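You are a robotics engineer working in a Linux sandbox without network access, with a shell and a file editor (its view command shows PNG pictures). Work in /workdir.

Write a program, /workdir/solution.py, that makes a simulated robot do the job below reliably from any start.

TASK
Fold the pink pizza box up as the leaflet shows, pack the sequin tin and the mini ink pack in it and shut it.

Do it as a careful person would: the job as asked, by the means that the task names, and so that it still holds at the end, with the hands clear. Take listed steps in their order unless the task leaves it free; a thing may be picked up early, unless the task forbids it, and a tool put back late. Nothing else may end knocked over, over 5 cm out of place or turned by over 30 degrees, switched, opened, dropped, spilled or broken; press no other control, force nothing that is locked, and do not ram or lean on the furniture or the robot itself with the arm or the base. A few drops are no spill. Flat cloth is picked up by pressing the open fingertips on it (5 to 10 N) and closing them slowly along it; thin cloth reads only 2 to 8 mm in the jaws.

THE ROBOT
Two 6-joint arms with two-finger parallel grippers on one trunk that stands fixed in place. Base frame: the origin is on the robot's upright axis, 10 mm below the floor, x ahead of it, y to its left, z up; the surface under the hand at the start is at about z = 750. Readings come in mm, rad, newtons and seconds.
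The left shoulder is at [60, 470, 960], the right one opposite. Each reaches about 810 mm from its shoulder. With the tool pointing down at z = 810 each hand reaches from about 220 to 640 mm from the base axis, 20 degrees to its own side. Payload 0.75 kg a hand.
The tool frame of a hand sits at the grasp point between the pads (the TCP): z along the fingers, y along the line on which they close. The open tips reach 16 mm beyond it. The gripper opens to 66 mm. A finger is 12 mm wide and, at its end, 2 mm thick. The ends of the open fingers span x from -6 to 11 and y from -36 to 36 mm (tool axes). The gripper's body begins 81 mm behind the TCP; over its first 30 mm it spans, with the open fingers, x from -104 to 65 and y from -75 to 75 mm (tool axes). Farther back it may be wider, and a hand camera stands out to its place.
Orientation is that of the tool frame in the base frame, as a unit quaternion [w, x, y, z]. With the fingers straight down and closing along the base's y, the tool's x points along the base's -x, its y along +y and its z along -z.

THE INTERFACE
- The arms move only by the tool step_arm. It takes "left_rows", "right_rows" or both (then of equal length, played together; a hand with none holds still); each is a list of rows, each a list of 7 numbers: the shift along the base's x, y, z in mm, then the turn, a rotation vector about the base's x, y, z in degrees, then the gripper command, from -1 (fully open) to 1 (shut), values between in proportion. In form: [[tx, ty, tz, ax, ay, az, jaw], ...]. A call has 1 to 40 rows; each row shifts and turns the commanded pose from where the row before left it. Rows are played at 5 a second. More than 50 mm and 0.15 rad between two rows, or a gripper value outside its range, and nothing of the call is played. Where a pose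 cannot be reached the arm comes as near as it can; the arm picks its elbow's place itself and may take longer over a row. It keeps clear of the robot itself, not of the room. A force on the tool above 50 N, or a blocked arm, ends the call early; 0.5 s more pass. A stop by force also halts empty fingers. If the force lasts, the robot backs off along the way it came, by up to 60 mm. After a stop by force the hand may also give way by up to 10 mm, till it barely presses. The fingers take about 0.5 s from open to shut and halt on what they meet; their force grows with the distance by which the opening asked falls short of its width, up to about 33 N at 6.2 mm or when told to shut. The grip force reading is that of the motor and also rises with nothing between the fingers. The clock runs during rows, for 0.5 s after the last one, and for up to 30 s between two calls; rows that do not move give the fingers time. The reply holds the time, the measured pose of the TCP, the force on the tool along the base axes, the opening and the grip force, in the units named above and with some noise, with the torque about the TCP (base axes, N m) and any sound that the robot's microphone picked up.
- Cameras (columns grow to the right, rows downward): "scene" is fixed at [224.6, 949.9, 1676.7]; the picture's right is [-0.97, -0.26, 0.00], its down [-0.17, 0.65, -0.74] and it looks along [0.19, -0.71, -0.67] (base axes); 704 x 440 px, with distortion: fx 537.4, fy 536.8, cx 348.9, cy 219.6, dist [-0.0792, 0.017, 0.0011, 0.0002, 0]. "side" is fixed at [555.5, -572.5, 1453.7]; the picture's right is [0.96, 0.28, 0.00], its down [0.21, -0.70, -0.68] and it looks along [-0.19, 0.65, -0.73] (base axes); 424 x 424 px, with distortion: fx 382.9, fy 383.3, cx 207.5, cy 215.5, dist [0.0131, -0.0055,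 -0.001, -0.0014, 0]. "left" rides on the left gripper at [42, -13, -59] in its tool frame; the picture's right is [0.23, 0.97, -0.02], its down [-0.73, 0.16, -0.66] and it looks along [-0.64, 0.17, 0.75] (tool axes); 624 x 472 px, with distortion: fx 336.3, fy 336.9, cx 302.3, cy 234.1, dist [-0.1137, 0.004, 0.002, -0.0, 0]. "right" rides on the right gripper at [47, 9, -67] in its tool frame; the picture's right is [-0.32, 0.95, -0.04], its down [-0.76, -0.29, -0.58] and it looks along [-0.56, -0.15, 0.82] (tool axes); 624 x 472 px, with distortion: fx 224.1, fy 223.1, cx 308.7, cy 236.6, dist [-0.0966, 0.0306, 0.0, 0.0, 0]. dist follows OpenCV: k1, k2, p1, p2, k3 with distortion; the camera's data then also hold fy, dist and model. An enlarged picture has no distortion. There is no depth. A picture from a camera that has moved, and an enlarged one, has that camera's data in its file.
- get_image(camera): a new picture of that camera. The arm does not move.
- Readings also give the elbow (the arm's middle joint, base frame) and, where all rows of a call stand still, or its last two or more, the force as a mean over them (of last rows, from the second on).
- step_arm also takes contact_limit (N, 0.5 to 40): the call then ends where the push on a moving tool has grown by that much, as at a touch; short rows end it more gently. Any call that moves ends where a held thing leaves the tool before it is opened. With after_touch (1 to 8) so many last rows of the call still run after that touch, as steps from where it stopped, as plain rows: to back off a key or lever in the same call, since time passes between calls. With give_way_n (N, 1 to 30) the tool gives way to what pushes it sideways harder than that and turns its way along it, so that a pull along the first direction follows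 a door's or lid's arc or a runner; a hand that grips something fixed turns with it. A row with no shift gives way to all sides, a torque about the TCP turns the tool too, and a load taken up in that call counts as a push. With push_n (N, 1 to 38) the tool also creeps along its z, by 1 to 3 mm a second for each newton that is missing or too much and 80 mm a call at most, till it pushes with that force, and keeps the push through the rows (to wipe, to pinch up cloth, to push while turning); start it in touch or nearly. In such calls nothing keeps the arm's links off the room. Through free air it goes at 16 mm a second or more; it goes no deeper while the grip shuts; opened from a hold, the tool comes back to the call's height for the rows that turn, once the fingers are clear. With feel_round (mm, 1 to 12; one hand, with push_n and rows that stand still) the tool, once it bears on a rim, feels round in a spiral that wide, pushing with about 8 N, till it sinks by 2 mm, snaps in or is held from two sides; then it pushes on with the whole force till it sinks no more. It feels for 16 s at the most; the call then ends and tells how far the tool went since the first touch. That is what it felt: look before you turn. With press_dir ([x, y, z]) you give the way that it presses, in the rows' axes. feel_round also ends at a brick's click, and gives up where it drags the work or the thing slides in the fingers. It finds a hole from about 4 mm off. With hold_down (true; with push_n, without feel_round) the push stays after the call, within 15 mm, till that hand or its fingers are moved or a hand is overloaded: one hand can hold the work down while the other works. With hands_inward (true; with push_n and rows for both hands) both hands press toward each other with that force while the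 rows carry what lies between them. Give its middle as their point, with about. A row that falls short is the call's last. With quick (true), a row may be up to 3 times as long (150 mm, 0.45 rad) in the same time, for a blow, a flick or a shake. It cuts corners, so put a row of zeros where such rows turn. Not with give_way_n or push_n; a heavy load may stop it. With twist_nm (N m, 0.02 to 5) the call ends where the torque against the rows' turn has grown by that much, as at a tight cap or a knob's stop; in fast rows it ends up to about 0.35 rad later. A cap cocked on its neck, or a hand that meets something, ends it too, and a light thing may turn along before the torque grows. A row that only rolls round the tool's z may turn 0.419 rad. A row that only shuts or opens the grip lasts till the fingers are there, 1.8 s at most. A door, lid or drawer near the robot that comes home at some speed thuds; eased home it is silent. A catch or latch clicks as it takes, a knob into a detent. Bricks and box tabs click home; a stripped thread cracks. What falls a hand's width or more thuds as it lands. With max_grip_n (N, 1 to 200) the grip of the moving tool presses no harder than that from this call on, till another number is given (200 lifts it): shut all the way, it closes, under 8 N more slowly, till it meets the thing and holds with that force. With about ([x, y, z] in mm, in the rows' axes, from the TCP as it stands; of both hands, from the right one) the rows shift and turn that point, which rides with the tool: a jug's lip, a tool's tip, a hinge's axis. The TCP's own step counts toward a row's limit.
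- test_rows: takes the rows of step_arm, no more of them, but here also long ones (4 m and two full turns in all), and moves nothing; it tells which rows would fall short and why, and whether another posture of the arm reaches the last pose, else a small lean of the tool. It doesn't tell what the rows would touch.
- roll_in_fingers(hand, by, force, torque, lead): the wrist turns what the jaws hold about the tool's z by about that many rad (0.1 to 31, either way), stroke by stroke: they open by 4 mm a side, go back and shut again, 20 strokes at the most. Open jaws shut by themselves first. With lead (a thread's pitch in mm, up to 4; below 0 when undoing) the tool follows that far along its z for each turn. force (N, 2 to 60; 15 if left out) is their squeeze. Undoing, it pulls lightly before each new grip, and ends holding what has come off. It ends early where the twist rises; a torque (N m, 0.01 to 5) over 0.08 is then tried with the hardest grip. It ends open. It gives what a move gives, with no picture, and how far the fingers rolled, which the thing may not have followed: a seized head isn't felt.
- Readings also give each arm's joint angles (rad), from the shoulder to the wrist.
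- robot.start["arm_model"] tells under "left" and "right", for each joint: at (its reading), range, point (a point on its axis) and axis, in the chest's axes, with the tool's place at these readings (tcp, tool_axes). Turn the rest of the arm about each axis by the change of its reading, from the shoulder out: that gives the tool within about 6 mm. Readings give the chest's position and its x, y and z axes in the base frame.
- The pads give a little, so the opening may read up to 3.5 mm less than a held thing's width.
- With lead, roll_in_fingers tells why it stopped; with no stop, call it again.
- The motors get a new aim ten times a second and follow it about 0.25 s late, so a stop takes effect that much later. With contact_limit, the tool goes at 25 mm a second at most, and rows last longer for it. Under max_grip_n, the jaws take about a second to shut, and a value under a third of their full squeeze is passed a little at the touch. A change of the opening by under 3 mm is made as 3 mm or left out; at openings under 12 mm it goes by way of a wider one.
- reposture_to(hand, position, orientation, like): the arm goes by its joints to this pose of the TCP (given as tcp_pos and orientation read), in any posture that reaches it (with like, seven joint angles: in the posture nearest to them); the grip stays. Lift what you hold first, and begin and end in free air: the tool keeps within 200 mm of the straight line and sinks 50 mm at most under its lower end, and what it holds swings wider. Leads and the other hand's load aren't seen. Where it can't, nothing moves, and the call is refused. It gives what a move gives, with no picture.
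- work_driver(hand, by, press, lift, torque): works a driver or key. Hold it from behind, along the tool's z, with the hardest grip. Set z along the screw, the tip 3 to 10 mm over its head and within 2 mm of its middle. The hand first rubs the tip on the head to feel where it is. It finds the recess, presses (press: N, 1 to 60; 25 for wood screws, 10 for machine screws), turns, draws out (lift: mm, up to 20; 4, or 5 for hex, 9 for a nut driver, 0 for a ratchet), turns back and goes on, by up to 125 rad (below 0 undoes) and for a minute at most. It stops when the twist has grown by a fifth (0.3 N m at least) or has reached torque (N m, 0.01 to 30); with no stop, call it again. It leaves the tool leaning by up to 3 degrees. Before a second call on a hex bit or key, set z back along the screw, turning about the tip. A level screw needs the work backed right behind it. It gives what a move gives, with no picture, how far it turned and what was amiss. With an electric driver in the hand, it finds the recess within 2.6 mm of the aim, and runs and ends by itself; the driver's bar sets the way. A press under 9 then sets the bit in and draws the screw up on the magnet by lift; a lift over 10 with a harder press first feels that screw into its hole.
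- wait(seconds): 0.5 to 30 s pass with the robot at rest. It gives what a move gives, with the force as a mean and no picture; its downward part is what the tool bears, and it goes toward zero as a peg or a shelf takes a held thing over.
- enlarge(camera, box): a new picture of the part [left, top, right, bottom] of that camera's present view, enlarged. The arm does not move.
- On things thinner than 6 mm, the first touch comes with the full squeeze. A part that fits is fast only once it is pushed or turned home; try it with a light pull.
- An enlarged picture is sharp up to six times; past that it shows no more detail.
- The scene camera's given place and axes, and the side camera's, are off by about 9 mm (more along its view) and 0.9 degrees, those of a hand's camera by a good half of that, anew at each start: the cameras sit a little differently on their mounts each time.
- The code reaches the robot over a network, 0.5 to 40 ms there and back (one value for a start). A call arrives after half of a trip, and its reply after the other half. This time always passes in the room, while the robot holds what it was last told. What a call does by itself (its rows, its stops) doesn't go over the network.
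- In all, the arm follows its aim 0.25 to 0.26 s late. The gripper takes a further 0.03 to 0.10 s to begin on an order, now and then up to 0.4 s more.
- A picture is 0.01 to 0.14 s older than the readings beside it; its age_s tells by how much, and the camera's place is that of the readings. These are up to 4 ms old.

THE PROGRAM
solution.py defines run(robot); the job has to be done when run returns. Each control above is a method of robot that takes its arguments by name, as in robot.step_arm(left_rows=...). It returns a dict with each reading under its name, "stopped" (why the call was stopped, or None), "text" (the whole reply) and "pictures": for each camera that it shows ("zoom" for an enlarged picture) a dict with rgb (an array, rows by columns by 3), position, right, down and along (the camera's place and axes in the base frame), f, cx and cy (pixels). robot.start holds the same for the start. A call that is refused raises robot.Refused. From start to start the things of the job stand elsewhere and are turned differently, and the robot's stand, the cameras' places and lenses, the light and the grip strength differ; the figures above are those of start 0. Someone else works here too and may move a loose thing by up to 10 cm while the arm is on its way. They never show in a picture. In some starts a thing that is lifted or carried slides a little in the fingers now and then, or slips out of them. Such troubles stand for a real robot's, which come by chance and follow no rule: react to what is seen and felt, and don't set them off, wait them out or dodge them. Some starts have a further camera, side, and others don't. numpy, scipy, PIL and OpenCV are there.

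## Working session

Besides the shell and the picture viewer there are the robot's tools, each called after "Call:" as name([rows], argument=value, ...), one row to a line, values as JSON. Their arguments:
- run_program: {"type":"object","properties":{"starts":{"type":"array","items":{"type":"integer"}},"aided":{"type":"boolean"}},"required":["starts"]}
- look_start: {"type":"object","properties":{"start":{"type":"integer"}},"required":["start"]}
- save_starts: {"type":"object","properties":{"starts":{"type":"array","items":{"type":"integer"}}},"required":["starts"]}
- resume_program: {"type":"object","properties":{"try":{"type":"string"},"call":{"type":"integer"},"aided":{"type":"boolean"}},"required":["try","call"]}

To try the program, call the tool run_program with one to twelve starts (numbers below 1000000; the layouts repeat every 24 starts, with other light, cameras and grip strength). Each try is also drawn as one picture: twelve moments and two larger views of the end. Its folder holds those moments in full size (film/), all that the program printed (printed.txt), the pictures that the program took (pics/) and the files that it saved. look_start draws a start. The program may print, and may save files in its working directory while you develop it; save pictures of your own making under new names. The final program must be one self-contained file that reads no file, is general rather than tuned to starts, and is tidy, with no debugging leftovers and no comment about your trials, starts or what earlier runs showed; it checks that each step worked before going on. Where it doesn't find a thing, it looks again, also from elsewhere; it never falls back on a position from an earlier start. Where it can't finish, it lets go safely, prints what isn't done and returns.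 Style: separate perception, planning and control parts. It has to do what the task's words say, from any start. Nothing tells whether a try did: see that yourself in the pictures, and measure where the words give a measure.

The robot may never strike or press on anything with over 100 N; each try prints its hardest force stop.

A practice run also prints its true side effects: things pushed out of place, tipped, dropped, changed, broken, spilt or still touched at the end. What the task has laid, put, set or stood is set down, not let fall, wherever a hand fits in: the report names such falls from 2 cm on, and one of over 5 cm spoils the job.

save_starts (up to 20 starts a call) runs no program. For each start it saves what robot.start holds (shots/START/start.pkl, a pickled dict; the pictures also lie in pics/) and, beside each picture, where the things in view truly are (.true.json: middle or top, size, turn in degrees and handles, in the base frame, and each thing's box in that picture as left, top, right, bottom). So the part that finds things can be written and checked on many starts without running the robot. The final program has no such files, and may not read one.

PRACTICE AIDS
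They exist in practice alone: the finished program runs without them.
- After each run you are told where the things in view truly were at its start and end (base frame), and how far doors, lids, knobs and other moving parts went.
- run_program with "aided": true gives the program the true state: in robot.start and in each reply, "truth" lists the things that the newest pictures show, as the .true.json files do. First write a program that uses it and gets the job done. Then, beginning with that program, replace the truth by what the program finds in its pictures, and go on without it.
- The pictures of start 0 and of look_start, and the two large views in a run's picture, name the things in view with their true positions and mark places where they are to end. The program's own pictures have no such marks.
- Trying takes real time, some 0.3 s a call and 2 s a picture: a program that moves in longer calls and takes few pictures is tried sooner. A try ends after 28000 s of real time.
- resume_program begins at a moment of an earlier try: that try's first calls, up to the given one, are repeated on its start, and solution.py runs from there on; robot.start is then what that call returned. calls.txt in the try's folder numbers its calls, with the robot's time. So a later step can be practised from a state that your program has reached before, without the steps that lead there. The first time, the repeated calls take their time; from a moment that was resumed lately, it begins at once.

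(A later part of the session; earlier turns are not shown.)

```bash
cd /workdir && cat src/e_job.py
```

```text
from d_planning import *
# ======================================================================================
# The job: look, plan, move, check
# ======================================================================================

SIDE_WALLS = ('right side', 'left side')
EARS = ('right front ear', 'left front ear', 'right back ear', 'left back ear')
FRONT = ('front wall', 'wall top', 'inner wall')
LATCHED = FRONT + SIDE_WALLS + EARS[:2]
HOLD_SECONDS = 12
ITEM_GRIP = 8


class Job:
    def __init__(self, robot):
        self.rig = Rig(robot)
        self.eyes = Eyes(robot, self.rig)
        self.card = Springback()
        self.box = self.space = None
        self.loose, self.expected, self.slips = set(), {}, 0

    # ---- Looking ----

    def go_look(self, hand, target, turned, height):
        T = viewpoint(self.rig.arms[hand], self.eyes.wide[hand].seat, target, turned, height)
        self.rig.travel(hand, T, self.clear_height, OPEN)
        self.rig.pause(hand)

    def survey(self):
        """Finds the flat blank, calibrates arms and cameras on it, and maps the table."""
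        rig, eyes = self.rig, self.eyes
        for hand in SHOULDER:
            rig.anchor(hand)
            self.withdraw(hand)
        for first_aim in SURVEY_AIMS:
            survey = Survey()
            for hand in SHOULDER:
                for *turned, height in SURVEY[hand]:
                    aim = apply(survey.blank.frame, 50 * Y)[:2] if survey.blank else first_aim
                    self.go_look(hand, np.r_[aim, TABLE_GUESS], attitude(*turned), height)
                    survey.add(eyes.view(hand))
                self.withdraw(hand)
            for camera in eyes.fixed if survey.blank else ():
                survey.add(eyes.close_up(camera, survey.blank.all_corners()))
            if survey.settle():
                break
        else:
            raise Trouble('the flat box was not found')
        eyes.calibration, eyes.pink_levels = survey.calibration, survey.pink_levels()
        rig.adopt(survey.calibration)
        self.box, self.space = survey.blank, Workspace(rig.arms, Table(survey))
        self.find_items(ITEMS, self.space.table.board.top)
        self.withdraw(RIGHT)

    def find_items(self, items, near):
        """Looks for things with the right hand's camera, first near a point and then all round."""
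        views = []
        for *turned, height, reach in ITEM_SEARCH:
            self.go_look(RIGHT, near, attitude(*turned), height)
            views.append(self.eyes.close_up(RIGHT, near[None], reach))
            if len(views) > 1:
                found = {item: item.find(views, self.eyes.calibration, self.space.table) for item in items}
                if all(found.values()):
                    return self.space.things.update(found)
                views.append(self.eyes.view('scene'))
        raise Trouble(' and '.join(f'the {item.name}' for item in items if not found[item]) + ' could not be found')

    def look(self):
        """Sees where the box is and how it is folded, from elsewhere too if it shows badly."""
        expected, self.expected, best, before = self.expected, {}, (self.box, 0), self.box
        self.loose |= {*expected} & {*HINGES}
        for *turned, height in BOX_SEARCH:
            self.box = best[0].but({key: expected[key] for key in expected if key not in HINGES and not best[1]})
            corners = self.box.all_corners()
            self.go_look(LEFT, (corners.min(0) + corners.max(0)) / 2, attitude(*turned), height)
            seen = self.eyes.tracker((LEFT, RIGHT, 'scene'), corners, height / 5).track(best[0], expected, self.loose)
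            best = max(best, seen, key=lambda guess: guess[1])
            if best[1] > 0.55:
                break
        self.box, self.share = best
        self.space.move_packed(self.box.frame @ inv(before.frame))
        if best[1] < 0.3:
            raise Trouble('the box could not be made out')

    def sight(self, hand):
        """Checks that the box is still in place. Gives the small motion to where this hand's camera sees it."""
        self.rig.pause(hand)
        tracker = self.eyes.tracker((hand, 'scene'), self.box.all_corners(), 90)
        seen = tracker.relocate(self.box)
        if np.abs(seen.corners('base') - self.box.corners('base')).max() > 16:
            raise Trouble('the box has been moved')
        del tracker.sights[1:]
        seen = tracker.refine(seen, {'x': 1, 'y': 1, 'yaw': 0.3}, (4, 2))
        return seen.frame @ inv(self.box.frame)

    # ---- Moving ----

    @property
    def clear_height(self):
        return max(self.box.top, self.box['z'] + 40) + 25 if self.box else TABLE_GUESS + 80

    def make_room(self, steps_for):
        """Moves the box, if need be, to where these steps can be done; gives the steps for it there."""
        for _ in range(4):
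            move = self.space.plan_room(self.box, steps_for(self.box))
            if not move:
                break
            goal, plan = move
            self.withdraw(RIGHT)
            self.rig.move(LEFT, *self.begin((LEFT, [plan]))[0])
            self.expected = {key: goal[key] for key in ('x', 'y', 'yaw')}
            self.look()
        return steps_for(self.box)

    def choose(self, step):
        plan, margin = self.space.choose(*step)
        if margin < -12:
            raise Trouble(f'the {step[0]} hand has no room for its work')
        return plan

    def begin(self, step):
        """Goes to the start of a step, aims by sight from there, and gives the plan's other parts."""
        hand, plan = step[0], self.choose(step)
        self.rig.hover(hand, plan[0][0].T, self.clear_height, plan[0][0].jaw)
        (start,), *parts = displaced(plan, self.sight(hand))
        self.rig.descend(hand, start.T)
        self.rig.trim(hand)
        return parts

    def withdraw(self, hand):
        if np.linalg.norm(difference(self.rig.target(hand), PARKED[hand])[0]) > 1:
            self.rig.travel(hand, PARKED[hand], self.clear_height, OPEN)

    def recover(self):
        """After a stop: lets go and gets the hands clear."""
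        for hand in SHOULDER:
            if self.rig.where(hand)[2, 3] < self.clear_height + 80:
                self.rig.let_go(hand)
            self.rig.anchor(hand)
        self.withdraw(RIGHT)

    def until(self, done, action, failure, tries=4):
        """Acts and looks until the pictures show that it has worked. Both are told the number of the attempt."""
        for attempt in range(tries):
            if done(attempt):
                return
            try:
                action(attempt)
            except Trouble as trouble:
                print('Trying again:', trouble)
                self.recover()
            self.look()
        if not done(tries):
            raise Trouble(failure)

    def crease(self, step, name, rest):
        """Takes hold, bends, keeps the bend till the card has set, and lets go."""
        hand, (*bend, back) = step[0], self.begin(step)
        self.expected[name] = rest
        self.rig.move(hand, *chain(*bend))
        self.rig.wait(HOLD_SECONDS)
        show(self.rig, hand, 'crease ' + name)
        self.rig.move(hand, *back)

    def pry(self, name):
        rig = self.rig
        meet, lift, lift_on, leave, away = self.begin(prying_step(self.box, name, self.slips))
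        self.expected[name] = self.box[name]
        rig.move(LEFT, *meet)
        rig.pinch(LEFT, 9)
        show(rig, LEFT, 'pinch', self.box.hinge(name))
        rig.move(LEFT, *lift)
        show(rig, LEFT, 'half', self.box.hinge(name))
        if rig.squeeze(LEFT) > 1:
            self.expected[name] = self.card.rest(42)
            rig.move(LEFT, *lift_on)
            rig.wait(HOLD_SECONDS)
            show(rig, LEFT, 'peak', self.box.hinge(name))
            rig.move(LEFT, *leave)
        else:
            self.slips += 1
        rig.move(LEFT, *away)

    # ---- The leaflet's steps ----

    def fold_side_walls(self):
        def merit(name):
            return self.space.rate_places(self.box, side_wall_steps(self.box, name, self.card))[2].max()

        for name in sorted(SIDE_WALLS, key=merit, reverse=True):
            self.fold_side_wall(name)

    def fold_side_wall(self, name):
        peaks = []

        def fold(_):
            angle = self.box[name]
            if peaks:
                self.card.learn(peaks[-1], angle)
            step = self.make_room(lambda box: side_wall_steps(box, name, self.card))[0]
            if self.box[name] < LEAST_FOR_FORK:
                return self.pry(name)
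            peak = wall_peak(self.box[name], self.card)
            self.crease(step, name, self.card.rest(peak))
            peaks.append(peak)

        self.until(lambda _: self.box[name] > 87 - 5 * len(peaks) > 55, fold, f'the {name} does not stay up', 9)
        self.card.learn(peaks[-1], self.box[name])

    def fold_ears(self):
        self.make_room(lambda box: [holding_step(box)] + [ear_step(box, name, 147, 88) for name in EARS])
        for name in EARS:
            self.fold_ear(name)
        self.withdraw(RIGHT)

    def fold_ear(self, name):
        peaks = []

        def fold(attempt):
            peak = min(self.card.peak(88), 150 + 3 * attempt)
            if self.box[name] > 88:
                peak = 2 * 88 - peak
            hold, ear = self.make_room(lambda box: [holding_step(box), ear_step(box, name, peak, 88)])
            if self.rig.target(RIGHT)[2, 3] > self.box['z'] + 20:
                self.rig.move(RIGHT, *self.begin(hold)[0])
            self.crease(ear, name, 88)
            peaks.append(peak)

        def done(attempt):
            if peaks:
                self.card.learn(peaks.pop(), self.box[name])
            return abs(self.box[name] - 89) < 4 + 3 * attempt

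        self.until(done, fold, f'the {name} does not stay folded')

    def raise_front_wall(self):
        def lift(_):
            if sum(self.box[name] for name in FRONT) < LEAST_FOR_FORK:
                self.make_room(lambda box: [prying_step(box, 'inner wall')])
                return self.pry('inner wall')
            hold, draw_up = self.make_room(raising_steps)
            self.rig.move(LEFT, *self.begin(hold)[0])
            self.crease(draw_up, 'front wall', self.card.rest(63))
            self.expected['inner wall'] = 7
            self.withdraw(RIGHT)

        self.until(lambda _: self.box['front wall'] > 22, lift, 'the front wall does not come up', 10)

    def roll_inner_wall(self):
        rig, clicks = self.rig, self.rig.clicks

        def roll(_):
            steadying, rolling, _ = self.make_room(rolling_steps)
            hold, off = self.begin(steadying)
            rig.move(LEFT, *hold)
            self.box = self.box.but({'right side': 90})
            sweep, over, narrow, clamp, leave = self.begin(rolling)
            self.expected = dict.fromkeys(FRONT + SIDE_WALLS, 90)
            rig.move(RIGHT, *sweep)
            show(rig, RIGHT, 'swept')
            rig.follow(RIGHT, over + narrow)
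            show(rig, RIGHT, 'rolled')
            rig.move(RIGHT, *clamp)
            rig.move(LEFT, *off)
            show(rig, RIGHT, 'clamped')
            if 3 < rig.width(RIGHT) < 10:
                self.latch(difference(plan_rolling(self.box, 0)[4][-1].T, rig.where(RIGHT))[0])
            rig.move(RIGHT, *leave)
            self.withdraw(RIGHT)

        self.until(lambda _: rig.clicks > clicks and abs(self.box['front wall'] - 90) < 8, roll,
                   'the inner wall does not click into its slots')
        self.box = self.box.but(dict.fromkeys(LATCHED, 90))
        self.loose -= {*LATCHED}

    def latch(self, drift):
        """Presses the clamped wall down till both of its tabs have clicked."""
        rig, clicks = self.rig, self.rig.clicks
        self.box = self.box.but({'x': self.box['x'] + drift[0], 'y': self.box['y'] + drift[1], **dict.fromkeys(FRONT, 90)})
        approach, press, leave = self.begin((LEFT, [plan_latching(self.box)]))
        for _ in range(3):
            if rig.clicks >= clicks + 2:
                break
            with suppress(Trouble):
                rig.move(LEFT, *approach)
                for way in press:
                    if rig.clicks < clicks + 2:
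                        rig.move(LEFT, way, way)
                        show(rig, LEFT, 'press %d' % way.push)
        rig.move(LEFT, *leave)

    def fold_back_wall(self):
        def fold(_):
            self.crease(self.make_room(lambda box: [tipping_step(box)])[0], 'back wall', self.card.rest(70))

        self.until(lambda _: self.box['back wall'] > 22, fold, 'the back wall does not stay up')
        self.loose |= {'lid', 'lid flap'}

    def fold_lid(self):
        for side in ('right', 'left'):
            self.fold_wing(side)

        def fold_flap(_):
            peak = min(self.card.peak(62), 118)
            self.crease(self.make_room(lambda box: [flap_step(box, peak, 62)])[0], 'lid flap', 62)

        self.until(lambda _: self.box['lid flap'] > 45, fold_flap, 'the lid flap does not stay folded')

    def fold_wing(self, side):
        name = side + ' lid wing'

        def fold(attempt):
            peak = min(self.card.peak(96) + 4, 157) + 3 * attempt
            self.crease(self.make_room(lambda box: [wing_step(box, side, peak, 90)])[0], name, 90)

        self.until(lambda attempt: self.box[name] > 91 - 1.5 * attempt, fold, f'the {name} does not stay folded')

    def pack(self, item):
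        rig, things = self.rig, self.space.things

        def put_in(_):
            self.make_room(lambda box: [setting_step(box, TIN.shape.size, SLOTS[TIN])] + closing_steps(box))
            self.withdraw(LEFT)
            self.look_closely(item)
            (ready, down, carry, over), (_, set_down, leave) = self.space.plan_packing(item, self.box)
            rig.travel(RIGHT, ready[0].T, 0, ready[0].jaw)
            rig.move(RIGHT, *down)
            rig.grip(RIGHT, SHUT, max_grip_n=ITEM_GRIP)
            try:
                for ways in (carry[:1], carry[1:], over, set_down):
                    show(rig, RIGHT, 'carry')
                    if not self.holds(item):
                        raise Trouble(f'the {item.name} is not in the fingers')
                    if ways is over:
                        self.sight(RIGHT)
                    rig.move(RIGHT, *ways, carrying=ways is not set_down)
            except Trouble:
                if self.holds(item):
                    rig.travel(RIGHT, down[0].T, over[0].T[2, 3], SHUT)
                raise
            show(rig, RIGHT, 'set')
            rig.grip(RIGHT, leave[0].jaw, max_grip_n=200)
            rig.move(RIGHT, *leave)
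            things[item] = Block(self.box.frame @ shift(SLOTS[item], 0, 18), things[item].size)

        def done(_):
            self.find_items([item], things[item].top)
            return lies_in(things[item], self.box)

        self.until(done, put_in, f'the {item.name} is not in the box', 5)
        self.space.packed.append(item)

    def look_closely(self, item):
        """Finds a thing anew from just above it, in the posture in which it will be taken."""
        (ready,), *_ = self.space.plan_packing(item, self.box)[0]
        self.rig.travel(RIGHT, ready.T, self.clear_height, OPEN)
        self.rig.pause(RIGHT)
        self.rig.trim(RIGHT)
        view = self.eyes.close_up(RIGHT, self.space.things[item].top[None], 70)
        seen = item.find_again(view, self.eyes.calibration.camera(view), self.space.things[item])
        print('   seen', f1(item.last), seen and seen.top - self.space.things[item].top)
        if not seen:
            raise Trouble(f'the {item.name} has been moved')
        self.space.things[item] = seen

    def holds(self, item):
        return -10 < self.rig.width(RIGHT) - self.space.things[item].size[1] < 7

    def shut(self):
        rig = self.rig

        def close(attempt):
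            if attempt:
                self.fold_lid()
            pinning, closing, tucking = self.make_room(closing_steps)
            pin, unpin = self.begin(pinning)
            rig.move(RIGHT, *pin)
            over, down, home, leave = self.begin(closing)
            self.expected = {'back wall': 89, 'lid': 91, 'lid flap': 88}
            rig.move(LEFT, *over)
            show(rig, LEFT, 'over')
            ready, push, tuck, back = self.choose(tucking)
            rig.move(RIGHT, *unpin, *ready, *push)
            show(rig, RIGHT, 'pushed')
            rig.move_both(down, tuck)
            show(rig, RIGHT, 'down')
            rig.move(RIGHT, *back)
            rig.move(LEFT, *home)
            show(rig, LEFT, 'home')
            rig.move(LEFT, *leave)
            self.withdraw(RIGHT)

        self.until(lambda _: self.box['back wall'] + self.box['lid'] > 172, close, 'the lid does not stay shut')


def run(robot):
    job = Job(robot)
    stages = [('find the box and the things', job.survey),
              ('fold the side walls up', job.fold_side_walls),
              ('fold the ears in', job.fold_ears),
              ('raise the front wall', job.raise_front_wall),
              ('roll the inner wall into its slots', job.roll_inner_wall),
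              ('fold the back wall', job.fold_back_wall),
              ('fold the wings and the flap of the lid', job.fold_lid),
              ('pack the sequin tin', lambda: job.pack(TIN)),
              ('pack the mini ink pack', lambda: job.pack(INK_PACK)),
              ('shut the box', job.shut)]
    for number, (_, stage) in enumerate(stages):
        try:
            stage()
        except (Trouble, robot.Refused) as trouble:
            print(f'Stopped: {trouble}. Not done: ' + '; '.join(name for name, _ in stages[number:]) + '.')
            job.recover()
            return
    print('The box is folded, packed and shut.')
```

```bash
cd /workdir && cat src/d_planning.py
```

```text
from b_perception import *
from c_control import *
# ======================================================================================
# Planning: the hands' ways, from the box as it was last seen
# ======================================================================================

TOP = CARD / 2
GRIP_DEPTH = 11
LEAST_FOR_FORK = 14
PRYING_STYLES = [(-2.0, 22), (-2.6, 26), (-1.6, 26)]
SLOTS = {TIN: 29, INK_PACK: -35}
SURVEY = {LEFT: [(-150, 35, -150, 330), (180, 0, 0, 220), (-90, 0, 0, 180), (-90, 20, 180, 110),
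                 (-90, 25, -90, 130), (-90, 20, 0, 110), (0, 0, 0, 170), (90, 0, 0, 130), (90, 25, 90, 170)],
          RIGHT: [(150, 35, 150, 330), (170, 15, -120, 220), (90, 20, 180, 130), (90, 30, -90, 140),
                  (90, 15, 0, 130), (60, 0, 0, 220), (-10, 15, -120, 180), (45, 22, -135, 200), (115, 27, -75, 220)]}
SURVEY_AIMS = [(380, 170), (380, 300), (380, 20)]
BOX_SEARCH = [(-95, 12, -80, 270), (-150, 30, -150, 330), (0, 0, 0, 260)]
ITEM_SEARCH = [(-40, 15, -120, 160, 150), (120, 8, -140, 170, 150), (150, 35, 150, 330, 600), (30, 0, 0, 280, 600)]
PARKED = {LEFT: shift(330, 480, 1020) @ attitude(-45), RIGHT: shift(330, -260, 990) @ attitude(90, 15, -105)}


def viewpoint(arm, seat, target, turned, height):
    """A pose of this attitude, `height` over the target, from which the hand's camera sees it."""
    camera = turned @ seat
    place = target - camera[:3, 3] + camera[:3, 2] * (height + camera[2, 3]) / camera[2, 2]
    place[:2] = np.clip(place[:2], (290, -430), (450, 600))
    outward = (place - SHOULDER[arm.hand]) * [1, 1, 0]
    place += unit(outward) * max(0, 330 - np.linalg.norm(outward))
    for _ in range(50):
        q = arm.solve(shift(*place) @ turned)
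        if q is not None and q[2] > 0.7:
            break
        place -= 10 * unit(outward)
    return shift(*place) @ turned


class Springback:
    """A crease keeps a share of its bend beyond the first few degrees. The share is learnt from the folds made."""

    ELASTIC = 10

    def __init__(self):
        self.share = 0.64

    def rest(self, peak):
        return self.share * (peak - self.ELASTIC)

    def peak(self, rest):
        return self.ELASTIC + rest / self.share

    def learn(self, peak, rest):
        if 0.45 * peak < rest < 0.9 * peak:
            self.share += 0.7 * (rest / (peak - self.ELASTIC) - self.share)


class Straddle:
    """Poses of a hand whose jaws close across a crease, one finger inside it and one outside."""

    def __init__(self, box, name, flip, along=0):
        outline = apply(PANELS[name].unhinge, PANELS[name].corners)
        self.length, self.flip, self.ground = outline[:, 0].max(), flip, box['z']
        self.hinge = box.hinge(name) @ shift(y=outline[outline[:, 0] > self.length - 1, 1].mean() + along)

    def at(self, x, z, tilt=0, beside=0, skew=0):
        """The point `beside` the hand's middle (outward) is at x, z.

        The wrist tilts inward by `tilt` and leans along the crease by `skew`.
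        """
        return (self.hinge @ shift(x, 0, z) @ turn(Y, -tilt) @ shift(x=-beside)
                @ turn(X, skew) @ attitude(-90 * self.flip))


def plan_prying(hand, angle, start_tilt, push, tilt=42, inset=6):
    """One fingertip holds the card down at the crease; the other pinches the flap's edge and lifts it."""
    edge = hand.length * cos(angle)
    gap, x = edge + inset, -inset - 6
    held, outer_tip = gap - 1.2, hand.flip * gap / 2

    def outer(x, z, tilt):
        return hand.at(x, z, tilt, gap / 2)

    def inner(x, z, tilt, width):
        return hand.at(x, z, tilt, -width / 2)

    def lifting(tilts):
        return [Way(inner(x, TOP, t, held), push=push - max(0, t - 15) / 4, at=-outer_tip) for t in tilts]

    ready = Way(outer(edge + 9, 6, -7), gap)
    meet = [Way(outer(edge + out, -TOP, t), push=6, at=outer_tip, speed=3, spin=1.5)
            for out, t in ((9, -7), (-4.5, -7), (-6, start_tilt))]
    meet += [Way(inner(x, TOP, start_tilt, gap), push=force, at=-0.8 * outer_tip) for force in (push / 2, push, push)]
    lift = lifting((*np.arange(start_tilt, 0.1, 0.3), 0.5, 1.4, *np.arange(3, 22, 1.5)))
    leave = [Way(inner(x, TOP + 1, tilt, held), gap + 5, 4, -outer_tip), Way(inner(x, 3, tilt * 0.4, held), spin=3)]
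    away = [Way(inner(x + 4, 12, tilt * 0.4, held), gap + 5, speed=4), Way(inner(x + 4, 50, 0, held))]
    return [ready], meet, lift, lifting(np.arange(22, tilt + 0.1, 2)), leave, away


class Fork:
    """The jaws close on the two faces of a half-raised flap, which turns it in line with the fingers."""

    def __init__(self, hand, angle, lean):
        self.hand = hand
        height = hand.at(hand.length * cos(angle), hand.length * sin(angle))[2, 3] - hand.ground
        self.depth = depth = min(24, (height - 1) / cos(lean))
        touch = depth * np.tan(np.radians(90 + lean - angle)) + CARD
        gap = min(OPEN, touch + 24)
        self.ready = [Way(self.holding(angle, lean, gap, 8) @ shift(z=-depth - 8), gap)]
        self.ways = [Way(self.holding(angle, lean, gap, 8), speed=6)]
        for width in np.arange(gap - 3.3, 12, -3.3):
            slack = max(0, width - touch)
            turned = 90 + lean - np.degrees(np.arctan2(width - slack - CARD, depth))
            self.ways += [Way(self.holding(turned, lean, width, 8 * slack / (gap - touch)), width, speed=8)]
        self.ways += [Way(self.holding(90 + lean, lean), SHUT, speed=8)] * 3

    def holding(self, angle, tilt, width=0, out=0):
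        edge = self.hand.length * np.array([cos(angle), sin(angle)]) + (out, 0)
        return self.hand.at(*edge, tilt, width / 2) @ shift(z=self.depth)


def plan_wall_fold(hand, angle, lean, peak, rest):
    fork = Fork(hand, angle, lean)
    bend = [Way(shift(z=1) @ fork.holding(a, a - 90)) for a in np.linspace(90 + lean, peak, 14)]
    back = [Way(shift(z=1) @ fork.holding(a, a - 90)) for a in np.linspace(peak, rest, 11)]
    return fork.ready, fork.ways + bend, back + plan_leaving(back[-1].T, fork.depth)


def plan_raising(box, flip, peak=65, lean=-35, end_lean=-38):
    """Takes the front flap by its end and draws the front wall up by it."""
    fork = Fork(Straddle(box, 'inner wall', flip), box['inner wall'], lean)
    held = inv(box.but({'inner wall': 90 + lean}).placed['inner wall']) @ fork.ways[-1].T

    def way(front, slope):
        bent = box.but({'front wall': front, 'inner wall': slope - front})
        return Way(bent.placed['inner wall'] @ held, speed=5)

    lift = [way(peak * t, 90 + lean + (end_lean - lean) * t * t) for t in np.linspace(0, 1, 12)]
    back = [way(peak * (1 - 0.45 * t), 90 + end_lean + (lean - end_lean) * t) for t in np.linspace(0, 1, 6)]
    return fork.ready, fork.ways + lift, back + plan_leaving(back[-1].T, fork.depth)


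def on_edge(box, name, point, depth, skew=0, flip=1):
    """The hand on the two faces of a panel, `depth` past a point (flat x, y) of its edge.

    Without skew the fingers point at the panel's crease; skew turns them in the panel's plane.
    """
    flat = shift(*point) @ pose(PANELS[name].hinge[:3, :3]) @ turn(Z, skew)
    return box.placed[name] @ flat @ turn(Y, 90) @ attitude(90 * flip) @ shift(z=depth)


def plan_taking(T, depth, gap=26):
    return [Way(T @ shift(z=-depth - 12), gap)], [Way(T, speed=10)] + [Way(T, SHUT)] * 4


def plan_leaving(T, depth, gap=26):
    return [Way(T, gap)] * 3 + [Way(T @ shift(z=-depth - 15), speed=12)]


def slide_between(box, goal, steps=8):
    """The motions that take the box, step by step, to its goal."""
    start, end = (apply(b.frame, 50 * Y) for b in (box, goal))
    return np.array([shift(*start + t * (end - start)) @ turn(Z, t * wrap(goal['yaw'] - box['yaw'])) @ shift(*-start)
                     for t in np.linspace(0, 1, steps)])


def plan_carry(box, goal, side, skew, flip, lift=5):
    """Takes the box by a side wall to its goal."""
    start = on_edge(box, side + ' side', (SIDES[side] * (HALF_WIDTH + WALL), 20), 26, skew, flip)
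    path = slide_between(box, goal) @ start
    ready, take = plan_taking(start, 26)
    carry = [Way(shift(z=lift) @ T, speed=12, spin=4) for T in path]
    return ready, take + carry + [Way(path[-1], speed=6)] + plan_leaving(path[-1], 26)


def plan_drag(box, goal, y, turned, push=14):
    """Slides the flat card to its goal under two fingertips."""
    ready, press = plan_pressing(box, 0, y, turned, OPEN, push)
    path = slide_between(box, goal) @ press[0].T
    return ready, press + [Way(T, push=push, speed=8, spin=3) for T in path] + [Way(shift(z=30) @ path[-1], speed=10)]


def plans_to_move(box, goal):
    walls = [side for side in ('right', 'left') if box[side + ' side'] > 65]
    yield from (plan_carry(box, goal, side, skew, flip) for skew in (0, 20, -20) for side in walls for flip in (1, -1))
    yield from (plan_drag(box, goal, y, attitude(yaw, lean, yaw))
                for y in (50, 150) for lean in (0, 20, -20) for yaw in (-90, 90, 0, 180) if len(walls) < 2)


def plan_pressing(box, x, y, turned, gap, push):
    """Two fingertips hold the flat card down."""
    T = box.frame @ shift(x, y, TOP + 6 * abs(turned[2, 0])) @ turned
    return [Way(shift(z=9) @ T, gap)], [Way(T, speed=3)] + [Way(T, push=push)] * 2


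def plan_ear(box, name, peak, rest, flip):
    """Takes an ear by its faces from above and turns it about its crease."""
    side, end, _ = name.split()
    s, e = SIDES[side], 1 if end == 'back' else -1
    upright = box.but({side + ' side': max(box[side + ' side'], 84)})

    def holding(angle):
        return on_edge(upright.but({name: angle}), name, (s * 131.7, e * 98), 22, -90 * s * e, flip)

    fold = [Way(holding(a), spin=8) for a in np.linspace(box[name], peak, 19)]
    back = [Way(holding(a), spin=8) for a in np.linspace(peak, rest, 8)]
    return (*plan_taking(fold[0].T, 22), fold, back + plan_leaving(back[-1].T, 22))


def plan_rolling(box, skew):
    """One finger pushes the front flap up and rolls it over; then the jaws clamp the doubled wall.

    A flap that is well bent already no longer takes the wall upright, so it is rolled on the leaning wall.
    """
    hand = Straddle(box, 'front wall', -1, -25)
    first, bent = box['front wall'], np.clip(box['wall top'] + box['inner wall'] - 10, 0, 120)
    sag = np.interp(bent, (40, 90), (0, 22))

    def way(x, z, lean, width, sag, **more):
        x, z, lean = x * cos(sag) + z * sin(sag), z * cos(sag) - x * sin(sag), min(lean + sag, 45)
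        return Way(hand.at(x, z, -lean, -width / 2, skew * (1 - (lean / 45) ** 2)), width, **more)

    def on_flap(angle, width, sag, speed=4):
        lever = np.interp(angle, (100, 156), (38, 42))
        return way(-(lever + angle / 60) * sin(angle) - angle / 36, WALL + lever * cos(angle),
                   np.interp(angle, (50, 90, 140), (42, 22, 0)), width, sag, speed=speed)

    sweep = [on_flap(bent, width, a, 6) for a, width in np.linspace((90 - first, 24), (sag + 2, 48), 7)]
    ready = Way(shift(*hand.hinge[:3, :3] @ ((22, 0, 0) if first + bent < 120 else (0, 0, 15))) @ sweep[0].T, 24)
    roll = [on_flap(a, min(OPEN, 44 + a / 2.5), sag) for a in range(20, 158, 8) if a > bent]
    narrow = [on_flap(156, width, sag) for width in range(60, 25, -6)]
    clamp = [way(-12, 13, 0, 18, sag), way(-12, 13, 0, 18, 0), *[Way(way(-5.6, 13, 0, 6.4, 0).T, 4.5)] * 4]
    leave = [Way(clamp[1].T, 24)] * 3 + [Way(shift(z=60) @ clamp[1].T, speed=12)]
    return [ready], sweep, roll, narrow, clamp, leave


def plan_latching(box):
    """The shut fingers press on top of the doubled front wall, harder and harder."""
    def over(y, z):
        return box.frame @ shift(58, y, z) @ attitude(-105, 45, 72)

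    press = [Way(over(-64, 57), push=force) for force in (10, 20, 25, 30, 35, 35, 39, 39, 39, 43, 43, 47)]
    return ([Way(over(20, 80), SHUT)], [Way(over(-64, 66)), Way(over(-64, 57), speed=3)], press,
            [Way(over(-64, 70)), Way(over(30, 90))])


def plan_steadying(box, side, y, skew, flip, angle=90.5, push=6, depth=26):
    """Holds a side wall upright, and the box down by it."""
    name = side + ' side'
    start, end = (on_edge(b, name, (SIDES[side] * (HALF_WIDTH + WALL), y), depth, skew * SIDES[side], flip)
                  for b in (box, box.but({name: angle})))
    ready, take = plan_taking(start, depth)
    return ready, take + [Way(end, speed=3), Way(end, push=push)], plan_leaving(end, depth)


def tipped(box, angle):
    """The motion that tips the tray over its back edge."""
    edge = box.frame @ shift(y=HALF_LENGTH)
    return edge @ turn(X, -angle) @ inv(edge)


def plan_tipping(box, yaw, peak=91):
    """Takes the tray by its front wall and tips it up against the back wall, which lies on the table."""
    start = box.frame @ shift(0, 2.4 - HALF_LENGTH, WALL - 26) @ attitude(yaw)
    tip = [Way(tipped(box, a) @ start, push=3) for a in np.linspace(0, peak, 19)]
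    return (*plan_taking(start, 26), tip, [Way(way.T) for way in tip[::-1]] + plan_leaving(start, 26))


def plan_pinning(box, push=16):
    """Both fingers, lying low, hold the tray down by the top of its front wall."""
    T = box.frame @ shift(0, 17 - HALF_LENGTH, WALL + 6) @ attitude(90, 55, -90)
    return [Way(shift(z=12) @ T, 50)], [Way(T, speed=3)] + [Way(T, push=push)] * 2, [Way(shift(z=6) @ T), Way(T @ shift(z=-75))]


def plan_wing(box, side, peak, rest, flip, skew=70, depth=18):
    """Takes a wing by its front corner, the fingers nearly along its crease, and turns it."""
    name, s = side + ' lid wing', SIDES[side]

    def holding(angle):
        return on_edge(box.but({name: angle}), name, (s * 116, 219), depth, s * skew, flip)

    fold = [Way(holding(a), spin=8) for a in np.linspace(box[name] + 15, peak, 21)]
    back = [Way(holding(a)) for a in np.linspace(peak, rest + 10, 24)]
    start = pose(fold[0].T[:3, :3], holding(box[name])[:3, 3])
    return (*plan_taking(start, depth, 30), fold, back + plan_leaving(back[-1].T, depth, 34))


def plan_flap(box, peak, rest, flip, low=15, depth=24):
    """Takes the lid's flap by its end, tips the box back by it, and bends it against the table."""
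    slope = box['back wall'] + box['lid']

    def holding(angle, share):
        T = on_edge(box.but({'lid flap': angle}), 'lid flap', (0, 282.7), depth, 0, flip)
        return tipped(box, share * (slope - low)) @ T

    first = box['lid flap']
    fold = [Way(holding(first + t * (peak - first), t)) for t in np.linspace(0, 1, 16)]
    back = [Way(holding(rest + t * (peak - rest), t)) for t in np.linspace(1, 0, 10)]
    return (*plan_taking(fold[0].T, depth), fold, back + plan_leaving(back[-1].T, depth))


def tray_walls(box):
    return [Block(box.frame @ turn(Z, yaw) @ shift(inner + 12, 0, WALL), (24, 170))
            for yaw, inner in ((0, 81), (90, 62), (180, 81), (270, 60))]


def lies_in(thing, box):
    x, y, z = apply(inv(box.frame), thing.top)
    return abs(x) < HALF_WIDTH - 18 and abs(y) < HALF_LENGTH - 20 and z < thing.size[2] + 8


def plan_setting_down(box, size, x, yaw, lean):
    end = box.frame @ shift(x, 4, TOP + size[2] - GRIP_DEPTH) @ attitude(yaw, lean, yaw)
    high = shift(z=WALL + 10) @ end
    return ([Way(high, size[1])], [Way(shift(z=10) @ end, speed=10), Way(end, push=1, speed=3)],
            [Way(end, min(OPEN, size[1] + 8))] * 4 + [Way(high, speed=10)])


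def plan_fetching(thing, box, high, spin):
    """Takes a thing, turns it by `spin` on a low way to the tray, and lifts it over the front wall."""
    start = pose((turn(Z, -spin) @ high)[:3, :3], thing.top - GRIP_DEPTH * Z)
    outside = high[:3, 3] - 135 * box.frame[:3, 1]
    path = np.linspace(start[:3, 3], outside, 12)
    beside_tray = min(wall.beside(path).min() for wall in tray_walls(box)) < 28
    path[:, 2] = outside[2] if beside_tray else start[2, 3] + 25
    carry = [Way(pose((turn(Z, a) @ start)[:3, :3], point), speed=15) for a, point in zip(np.linspace(0, spin, 12), path)]
    return ([Way(shift(z=35) @ start, min(OPEN, thing.size[1] + 15))], [Way(start, speed=6)], carry,
            [Way(pose(high[:3, :3], outside), speed=12), Way(high, speed=15)])


def plan_closing(box, flip, lever=52):
    """One finger pushes the lid up and over; the other comes to stand behind the back wall."""
    hand = Straddle(box, 'back wall', flip)

    def way(wall, lid, lean=None, off=TOP):
        x, _, z = apply(inv(hand.hinge) @ box.but({'back wall': wall, 'lid': lid}).placed['lid'],
                        (0, HALF_LENGTH + WALL + lever, -off))
        if lean is None:
            lean = np.degrees(np.arccos(max(cos(60), (2 - x) / 65)))
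        width = np.interp(wall, (60, 90), (30, OPEN))
        return Way(hand.at(x, z, -lean, -width / 2), width, speed=5)

    wall, lid = box['back wall'], box['lid']
    ready = way(wall, lid, 66, 12)
    up = [way(a, lid, np.interp(a, (wall, 90), (66, 60))) for a in np.linspace(wall, 90, 8)]
    over = [way(90, a) for a in np.linspace(lid, 60, 13)]
    down = [way(90, a) for a in np.linspace(60, 77, 8)]
    home = [way(90, a) for a in np.linspace(77, 90, 5)]
    return [Way(ready.T @ shift(z=-75), ready.jaw)], [ready] + up + over, down, home, [Way(home[-1].T @ shift(z=-50))]


def plan_tucking(box, lever=22, bend=122):
    """The fingertips push the lid's flap in and follow it down into the tray."""
    def way(lid, flap, off=0):
        panel = box.but({'back wall': 90, 'lid': lid, 'lid flap': flap}).placed['lid flap']
        point = apply(panel, (0, 238.6 + lever, -TOP - 2 - off))
        return Way(pose((box.frame @ attitude(90, 55, -90))[:3, :3], point), 50, speed=5)

    first = box['lid flap']
    push = [way(60, a) for a in np.linspace(first, bend, 10)]
    down = [way(a, bend) for a in np.linspace(60, 77, 8)]
    ready = way(60, first, 15)
    return [Way(ready.T @ shift(z=-50), 50)], [ready] + push, down, [Way(down[-1].T @ shift(z=-30))]


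# ---- The steps of each stage: a hand, and the plans that it may choose from, the most liked first. ----

def straddles(box, name):
    return sorted((Straddle(box, name, flip) for flip in (1, -1)), key=lambda hand: -hand.at(0, 0)[1, 0])


def prying_step(box, name, slips=0):
    style = PRYING_STYLES[slips % len(PRYING_STYLES)]
    return LEFT, [plan_prying(hand, box[name], *style) for hand in straddles(box, name)]


def wall_step(box, name, angle, peak, rest):
    leans = {max(angle - 90, min(angle - slope, -10)) for slope in (48, 44)}
    return LEFT, [plan_wall_fold(hand, angle, lean, peak, rest) for lean in sorted(leans) for hand in straddles(box, name)]


def wall_peak(angle, card):
    return min(card.peak(88), 137) if angle > 36 else 100


def side_wall_steps(box, name, card):
    """What is left to do: prying the wall off the table, bending it upright, and bending it past that."""
    angle, steps = box[name], []
    if angle < LEAST_FOR_FORK:
        steps.append(prying_step(box, name))
        angle = card.rest(44)
    for _ in range(1 + (angle <= 36)):
        peak = wall_peak(angle, card)
        steps.append(wall_step(box, name, angle, peak, card.rest(peak)))
        angle = max(card.rest(peak), 45)
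    return steps


def holding_step(box):
    return RIGHT, [plan_pressing(box, 25, -160, attitude(*turned), 4, 13) for turned in ((-30, 44, -90), (-15, 40, -95))]


def ear_step(box, name, peak, rest):
    return LEFT, [plan_ear(box, name, peak, rest, flip) for flip in (1, -1)]


def raising_steps(box):
    return [(LEFT, [plan_pressing(box, 0, 15, attitude(yaw, 38, 90), 4, 14) for yaw in (90, 45, 0)]),
            (RIGHT, [plan_raising(box, flip) for flip in (1, -1)])]


def rolling_steps(box):
    return [(LEFT, [plan_steadying(box, 'right', 28, 30, flip) for flip in (1, -1)]),
            (RIGHT, [plan_rolling(box, skew) for skew in (24, 30)]), (LEFT, [plan_latching(box)])]


def tipping_step(box):
    return LEFT, [plan_tipping(box, yaw) for yaw in (0, 180)]


def wing_step(box, side, peak, rest):
    return LEFT, [plan_wing(box, side, peak, rest, flip * SIDES[side]) for flip in (1, -1)]


def flap_step(box, peak, rest):
    return LEFT, [plan_flap(box, peak, rest, flip) for flip in (-1, 1)]


def setting_step(box, size, x):
    return RIGHT, [plan_setting_down(box, size, x, yaw + flip, lean * cos(flip))
                   for lean in (0, 10, 16, 22, 28, 33) for yaw in (-90, -100, -110) for flip in (0, 180)]


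def closing_steps(box):
    return [(RIGHT, [plan_pinning(box)]), (LEFT, [plan_closing(box, flip) for flip in (1, -1)]), (RIGHT, [plan_tucking(box)])]


def displaced(plan, motion):
    return [[Way(motion @ way.T, way.jaw, way.push, way.at, way.speed, way.spin) for way in part] for part in plan]


def remoteness(places, x, y, yaw):
    return np.linalg.norm(np.c_[places[:, :2] - (x, y), 3 * wrap(places[:, 2] - yaw)], axis=1)


class Workspace:
    """Judges plans by their margin in mm: to the joints' limits, the robot's platform and what is on the table."""

    ENOUGH, AMPLE = 5, 18

    def __init__(self, arms, table):
        self.arms, self.table = arms, table
        self.things, self.packed = {}, []

    def move_packed(self, motion):
        for item in self.packed:
            thing = self.things[item]
            self.things[item] = Block(motion @ thing.frame, thing.size, thing.rounding)

    def free(self, points, blocks=None):
        if blocks is None:
            blocks = [block for item, block in self.things.items() if item not in self.packed]
        return np.minimum.reduce([self.table.distance(points), *(block.distance(points) for block in blocks)])

    def hand_margins(self, hand, plan, motions=np.eye(4)[None], blocks=None):
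        ways = [way for part in plan for way in part]
        jaws = np.array(list(accumulate((way.jaw for way in ways), lambda a, b: a if b is None else b)))
        T = motions[:, None] @ np.array([shift(z=60) @ ways[0].T] + [way.T for way in ways])
        q = self.arms[hand].joints_at(T)
        stretch = np.linalg.norm(T[..., :3, 3] - HAND_LENGTH * T[..., :3, 2] - SHOULDER[hand], axis=-1).max(1)
        joints = np.minimum(120 * np.minimum(q - JOINT_LOW, JOINT_HIGH - q).min((1, 2)), FULL_STRETCH - stretch)
        joints[(joints < 1) | (np.abs(np.diff(q, axis=1)).max((1, 2)) > 2)] = -99
        some = np.linspace(0, len(ways) - 1, min(len(ways), 24)).astype(int)
        T, outline = T[:, some + 1], np.array([hand_outline(jaw) for jaw in jaws[some]])
        points = outline @ T[..., :3, :3].swapaxes(2, 3) + T[..., None, :3, 3]
        platform = np.maximum(points[..., 0] - PLATFORM_FRONT, points[..., 2] - PLATFORM_TOP)
        on_table = np.where(points[..., 2] < self.table.z + 3, self.table.inward(points) + 5, np.inf)
        return np.minimum(joints, np.minimum.reduce([self.free(points, blocks), platform, on_table]).min((1, 2)))

    def box_margins(self, box, motions):
        """The card is to be clear of other things, with its base and lid well on the table."""
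        def moved(points):
            return points @ motions[:, :3, :3].swapaxes(1, 2) + motions[:, None, :3, 3]

        points = place_points(box, EDGE_PANEL[::5], EDGE_POINT[::5])
        borne = self.table.inward(moved(apply(box.frame, [(0, 0, 0), (0, 180, 0)]))) - (60, 20)
        return np.minimum(self.free(moved(points)).min(1), borne.min(1))

    def choose(self, hand, plans, blocks=None):
        """The first plan with enough margin, else the one with most; and that margin."""
        best = None, -np.inf
        for plan in plans:
            margin = self.hand_margins(hand, plan, blocks=blocks)[0]
            best = max(best, (plan, margin), key=lambda choice: choice[1])
            if margin > self.ENOUGH:
                break
        return best

    def margins(self, box, steps, motions, floor=-25):
        margins = np.minimum(self.box_margins(box, motions), self.AMPLE)
        for hand, plans in steps:
            left = margins > floor
            margins[left] = np.minimum(margins[left], np.max([self.hand_margins(hand, plan, motions[left]) for plan in plans], 0))
        return margins

    def rate_places(self, box, steps):
        """Places (x, y, yaw) for the box with their margins for these steps, and their merits given the way there."""
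        flat = max(box['left side'], box['right side']) < 65
        yaws = wrap(box['yaw'] + np.array([0, -8, 8, -16, 16])) if flat else range(-36, 37, 8)
        places = np.array([(x, y, yaw) for x in range(290, 500, 12) for y in range(20, 320, 20) for yaw in yaws])
        motions = np.array([shift(x, y, box['z']) @ turn(Z, yaw) for x, y, yaw in places]) @ inv(box.frame)
        margins = self.margins(box, steps, motions)
        return places, margins, margins - (0.06 if flat else 0.01) * remoteness(places, box['x'], box['y'], box['yaw'] * flat)

    def plan_room(self, box, steps):
        """A better place for the box to do these steps at and a plan to move it there, or None if it may stay."""
        now = self.margins(box, steps, np.eye(4)[None])[0]
        if now > self.ENOUGH:
            return None
        places, margins, merits = self.rate_places(box, steps)
        leeway = min(0, self.box_margins(box, np.eye(4)[None])[0]) - 10
        order = np.argsort(remoteness(places, *places[merits.argmax()]) - 8 * np.maximum(margins, -25))
        worth = (margins > now + 4) & (remoteness(places, box['x'], box['y'], box['yaw']) > 7)
        for place in places[order[worth[order]][:200]]:
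            goal = box.but(zip(('x', 'y', 'yaw'), place))
            if self.box_margins(box, slide_between(box, goal)).min() > leeway:
                plan, margin = self.choose(LEFT, plans_to_move(box, goal))
                if margin > 0:
                    return goal, plan
        return None

    def plan_packing(self, item, box):
        """The plans to fetch an item and to set it down that have most margin together."""
        thing, others = self.things[item], [block for other, block in self.things.items() if other is not item]
        best = -10, None, None
        for setting in setting_step(box, thing.size, SLOTS[item])[1]:
            high = setting[0][0].T
            limit = min(self.hand_margins(RIGHT, setting, blocks=others + tray_walls(box))[0], self.ENOUGH)
            spins = np.arange(-360, 361, 15 if thing.rounding else 180) + wrap(bearing(high[:3, 1]) - 90 - thing.yaw, 180)
            if limit > best[0]:
                plans = (plan_fetching(thing, box, high, spin) for spin in sorted(spins, key=abs))
                fetching, margin = self.choose(RIGHT, plans, others)
                best = max(best, (min(margin, limit), fetching, setting), key=lambda choice: choice[0])
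        self.last = best[0]
        if best[1] is None:
            raise Trouble(f'the {item.name} is out of reach')
        return best[1:]
```

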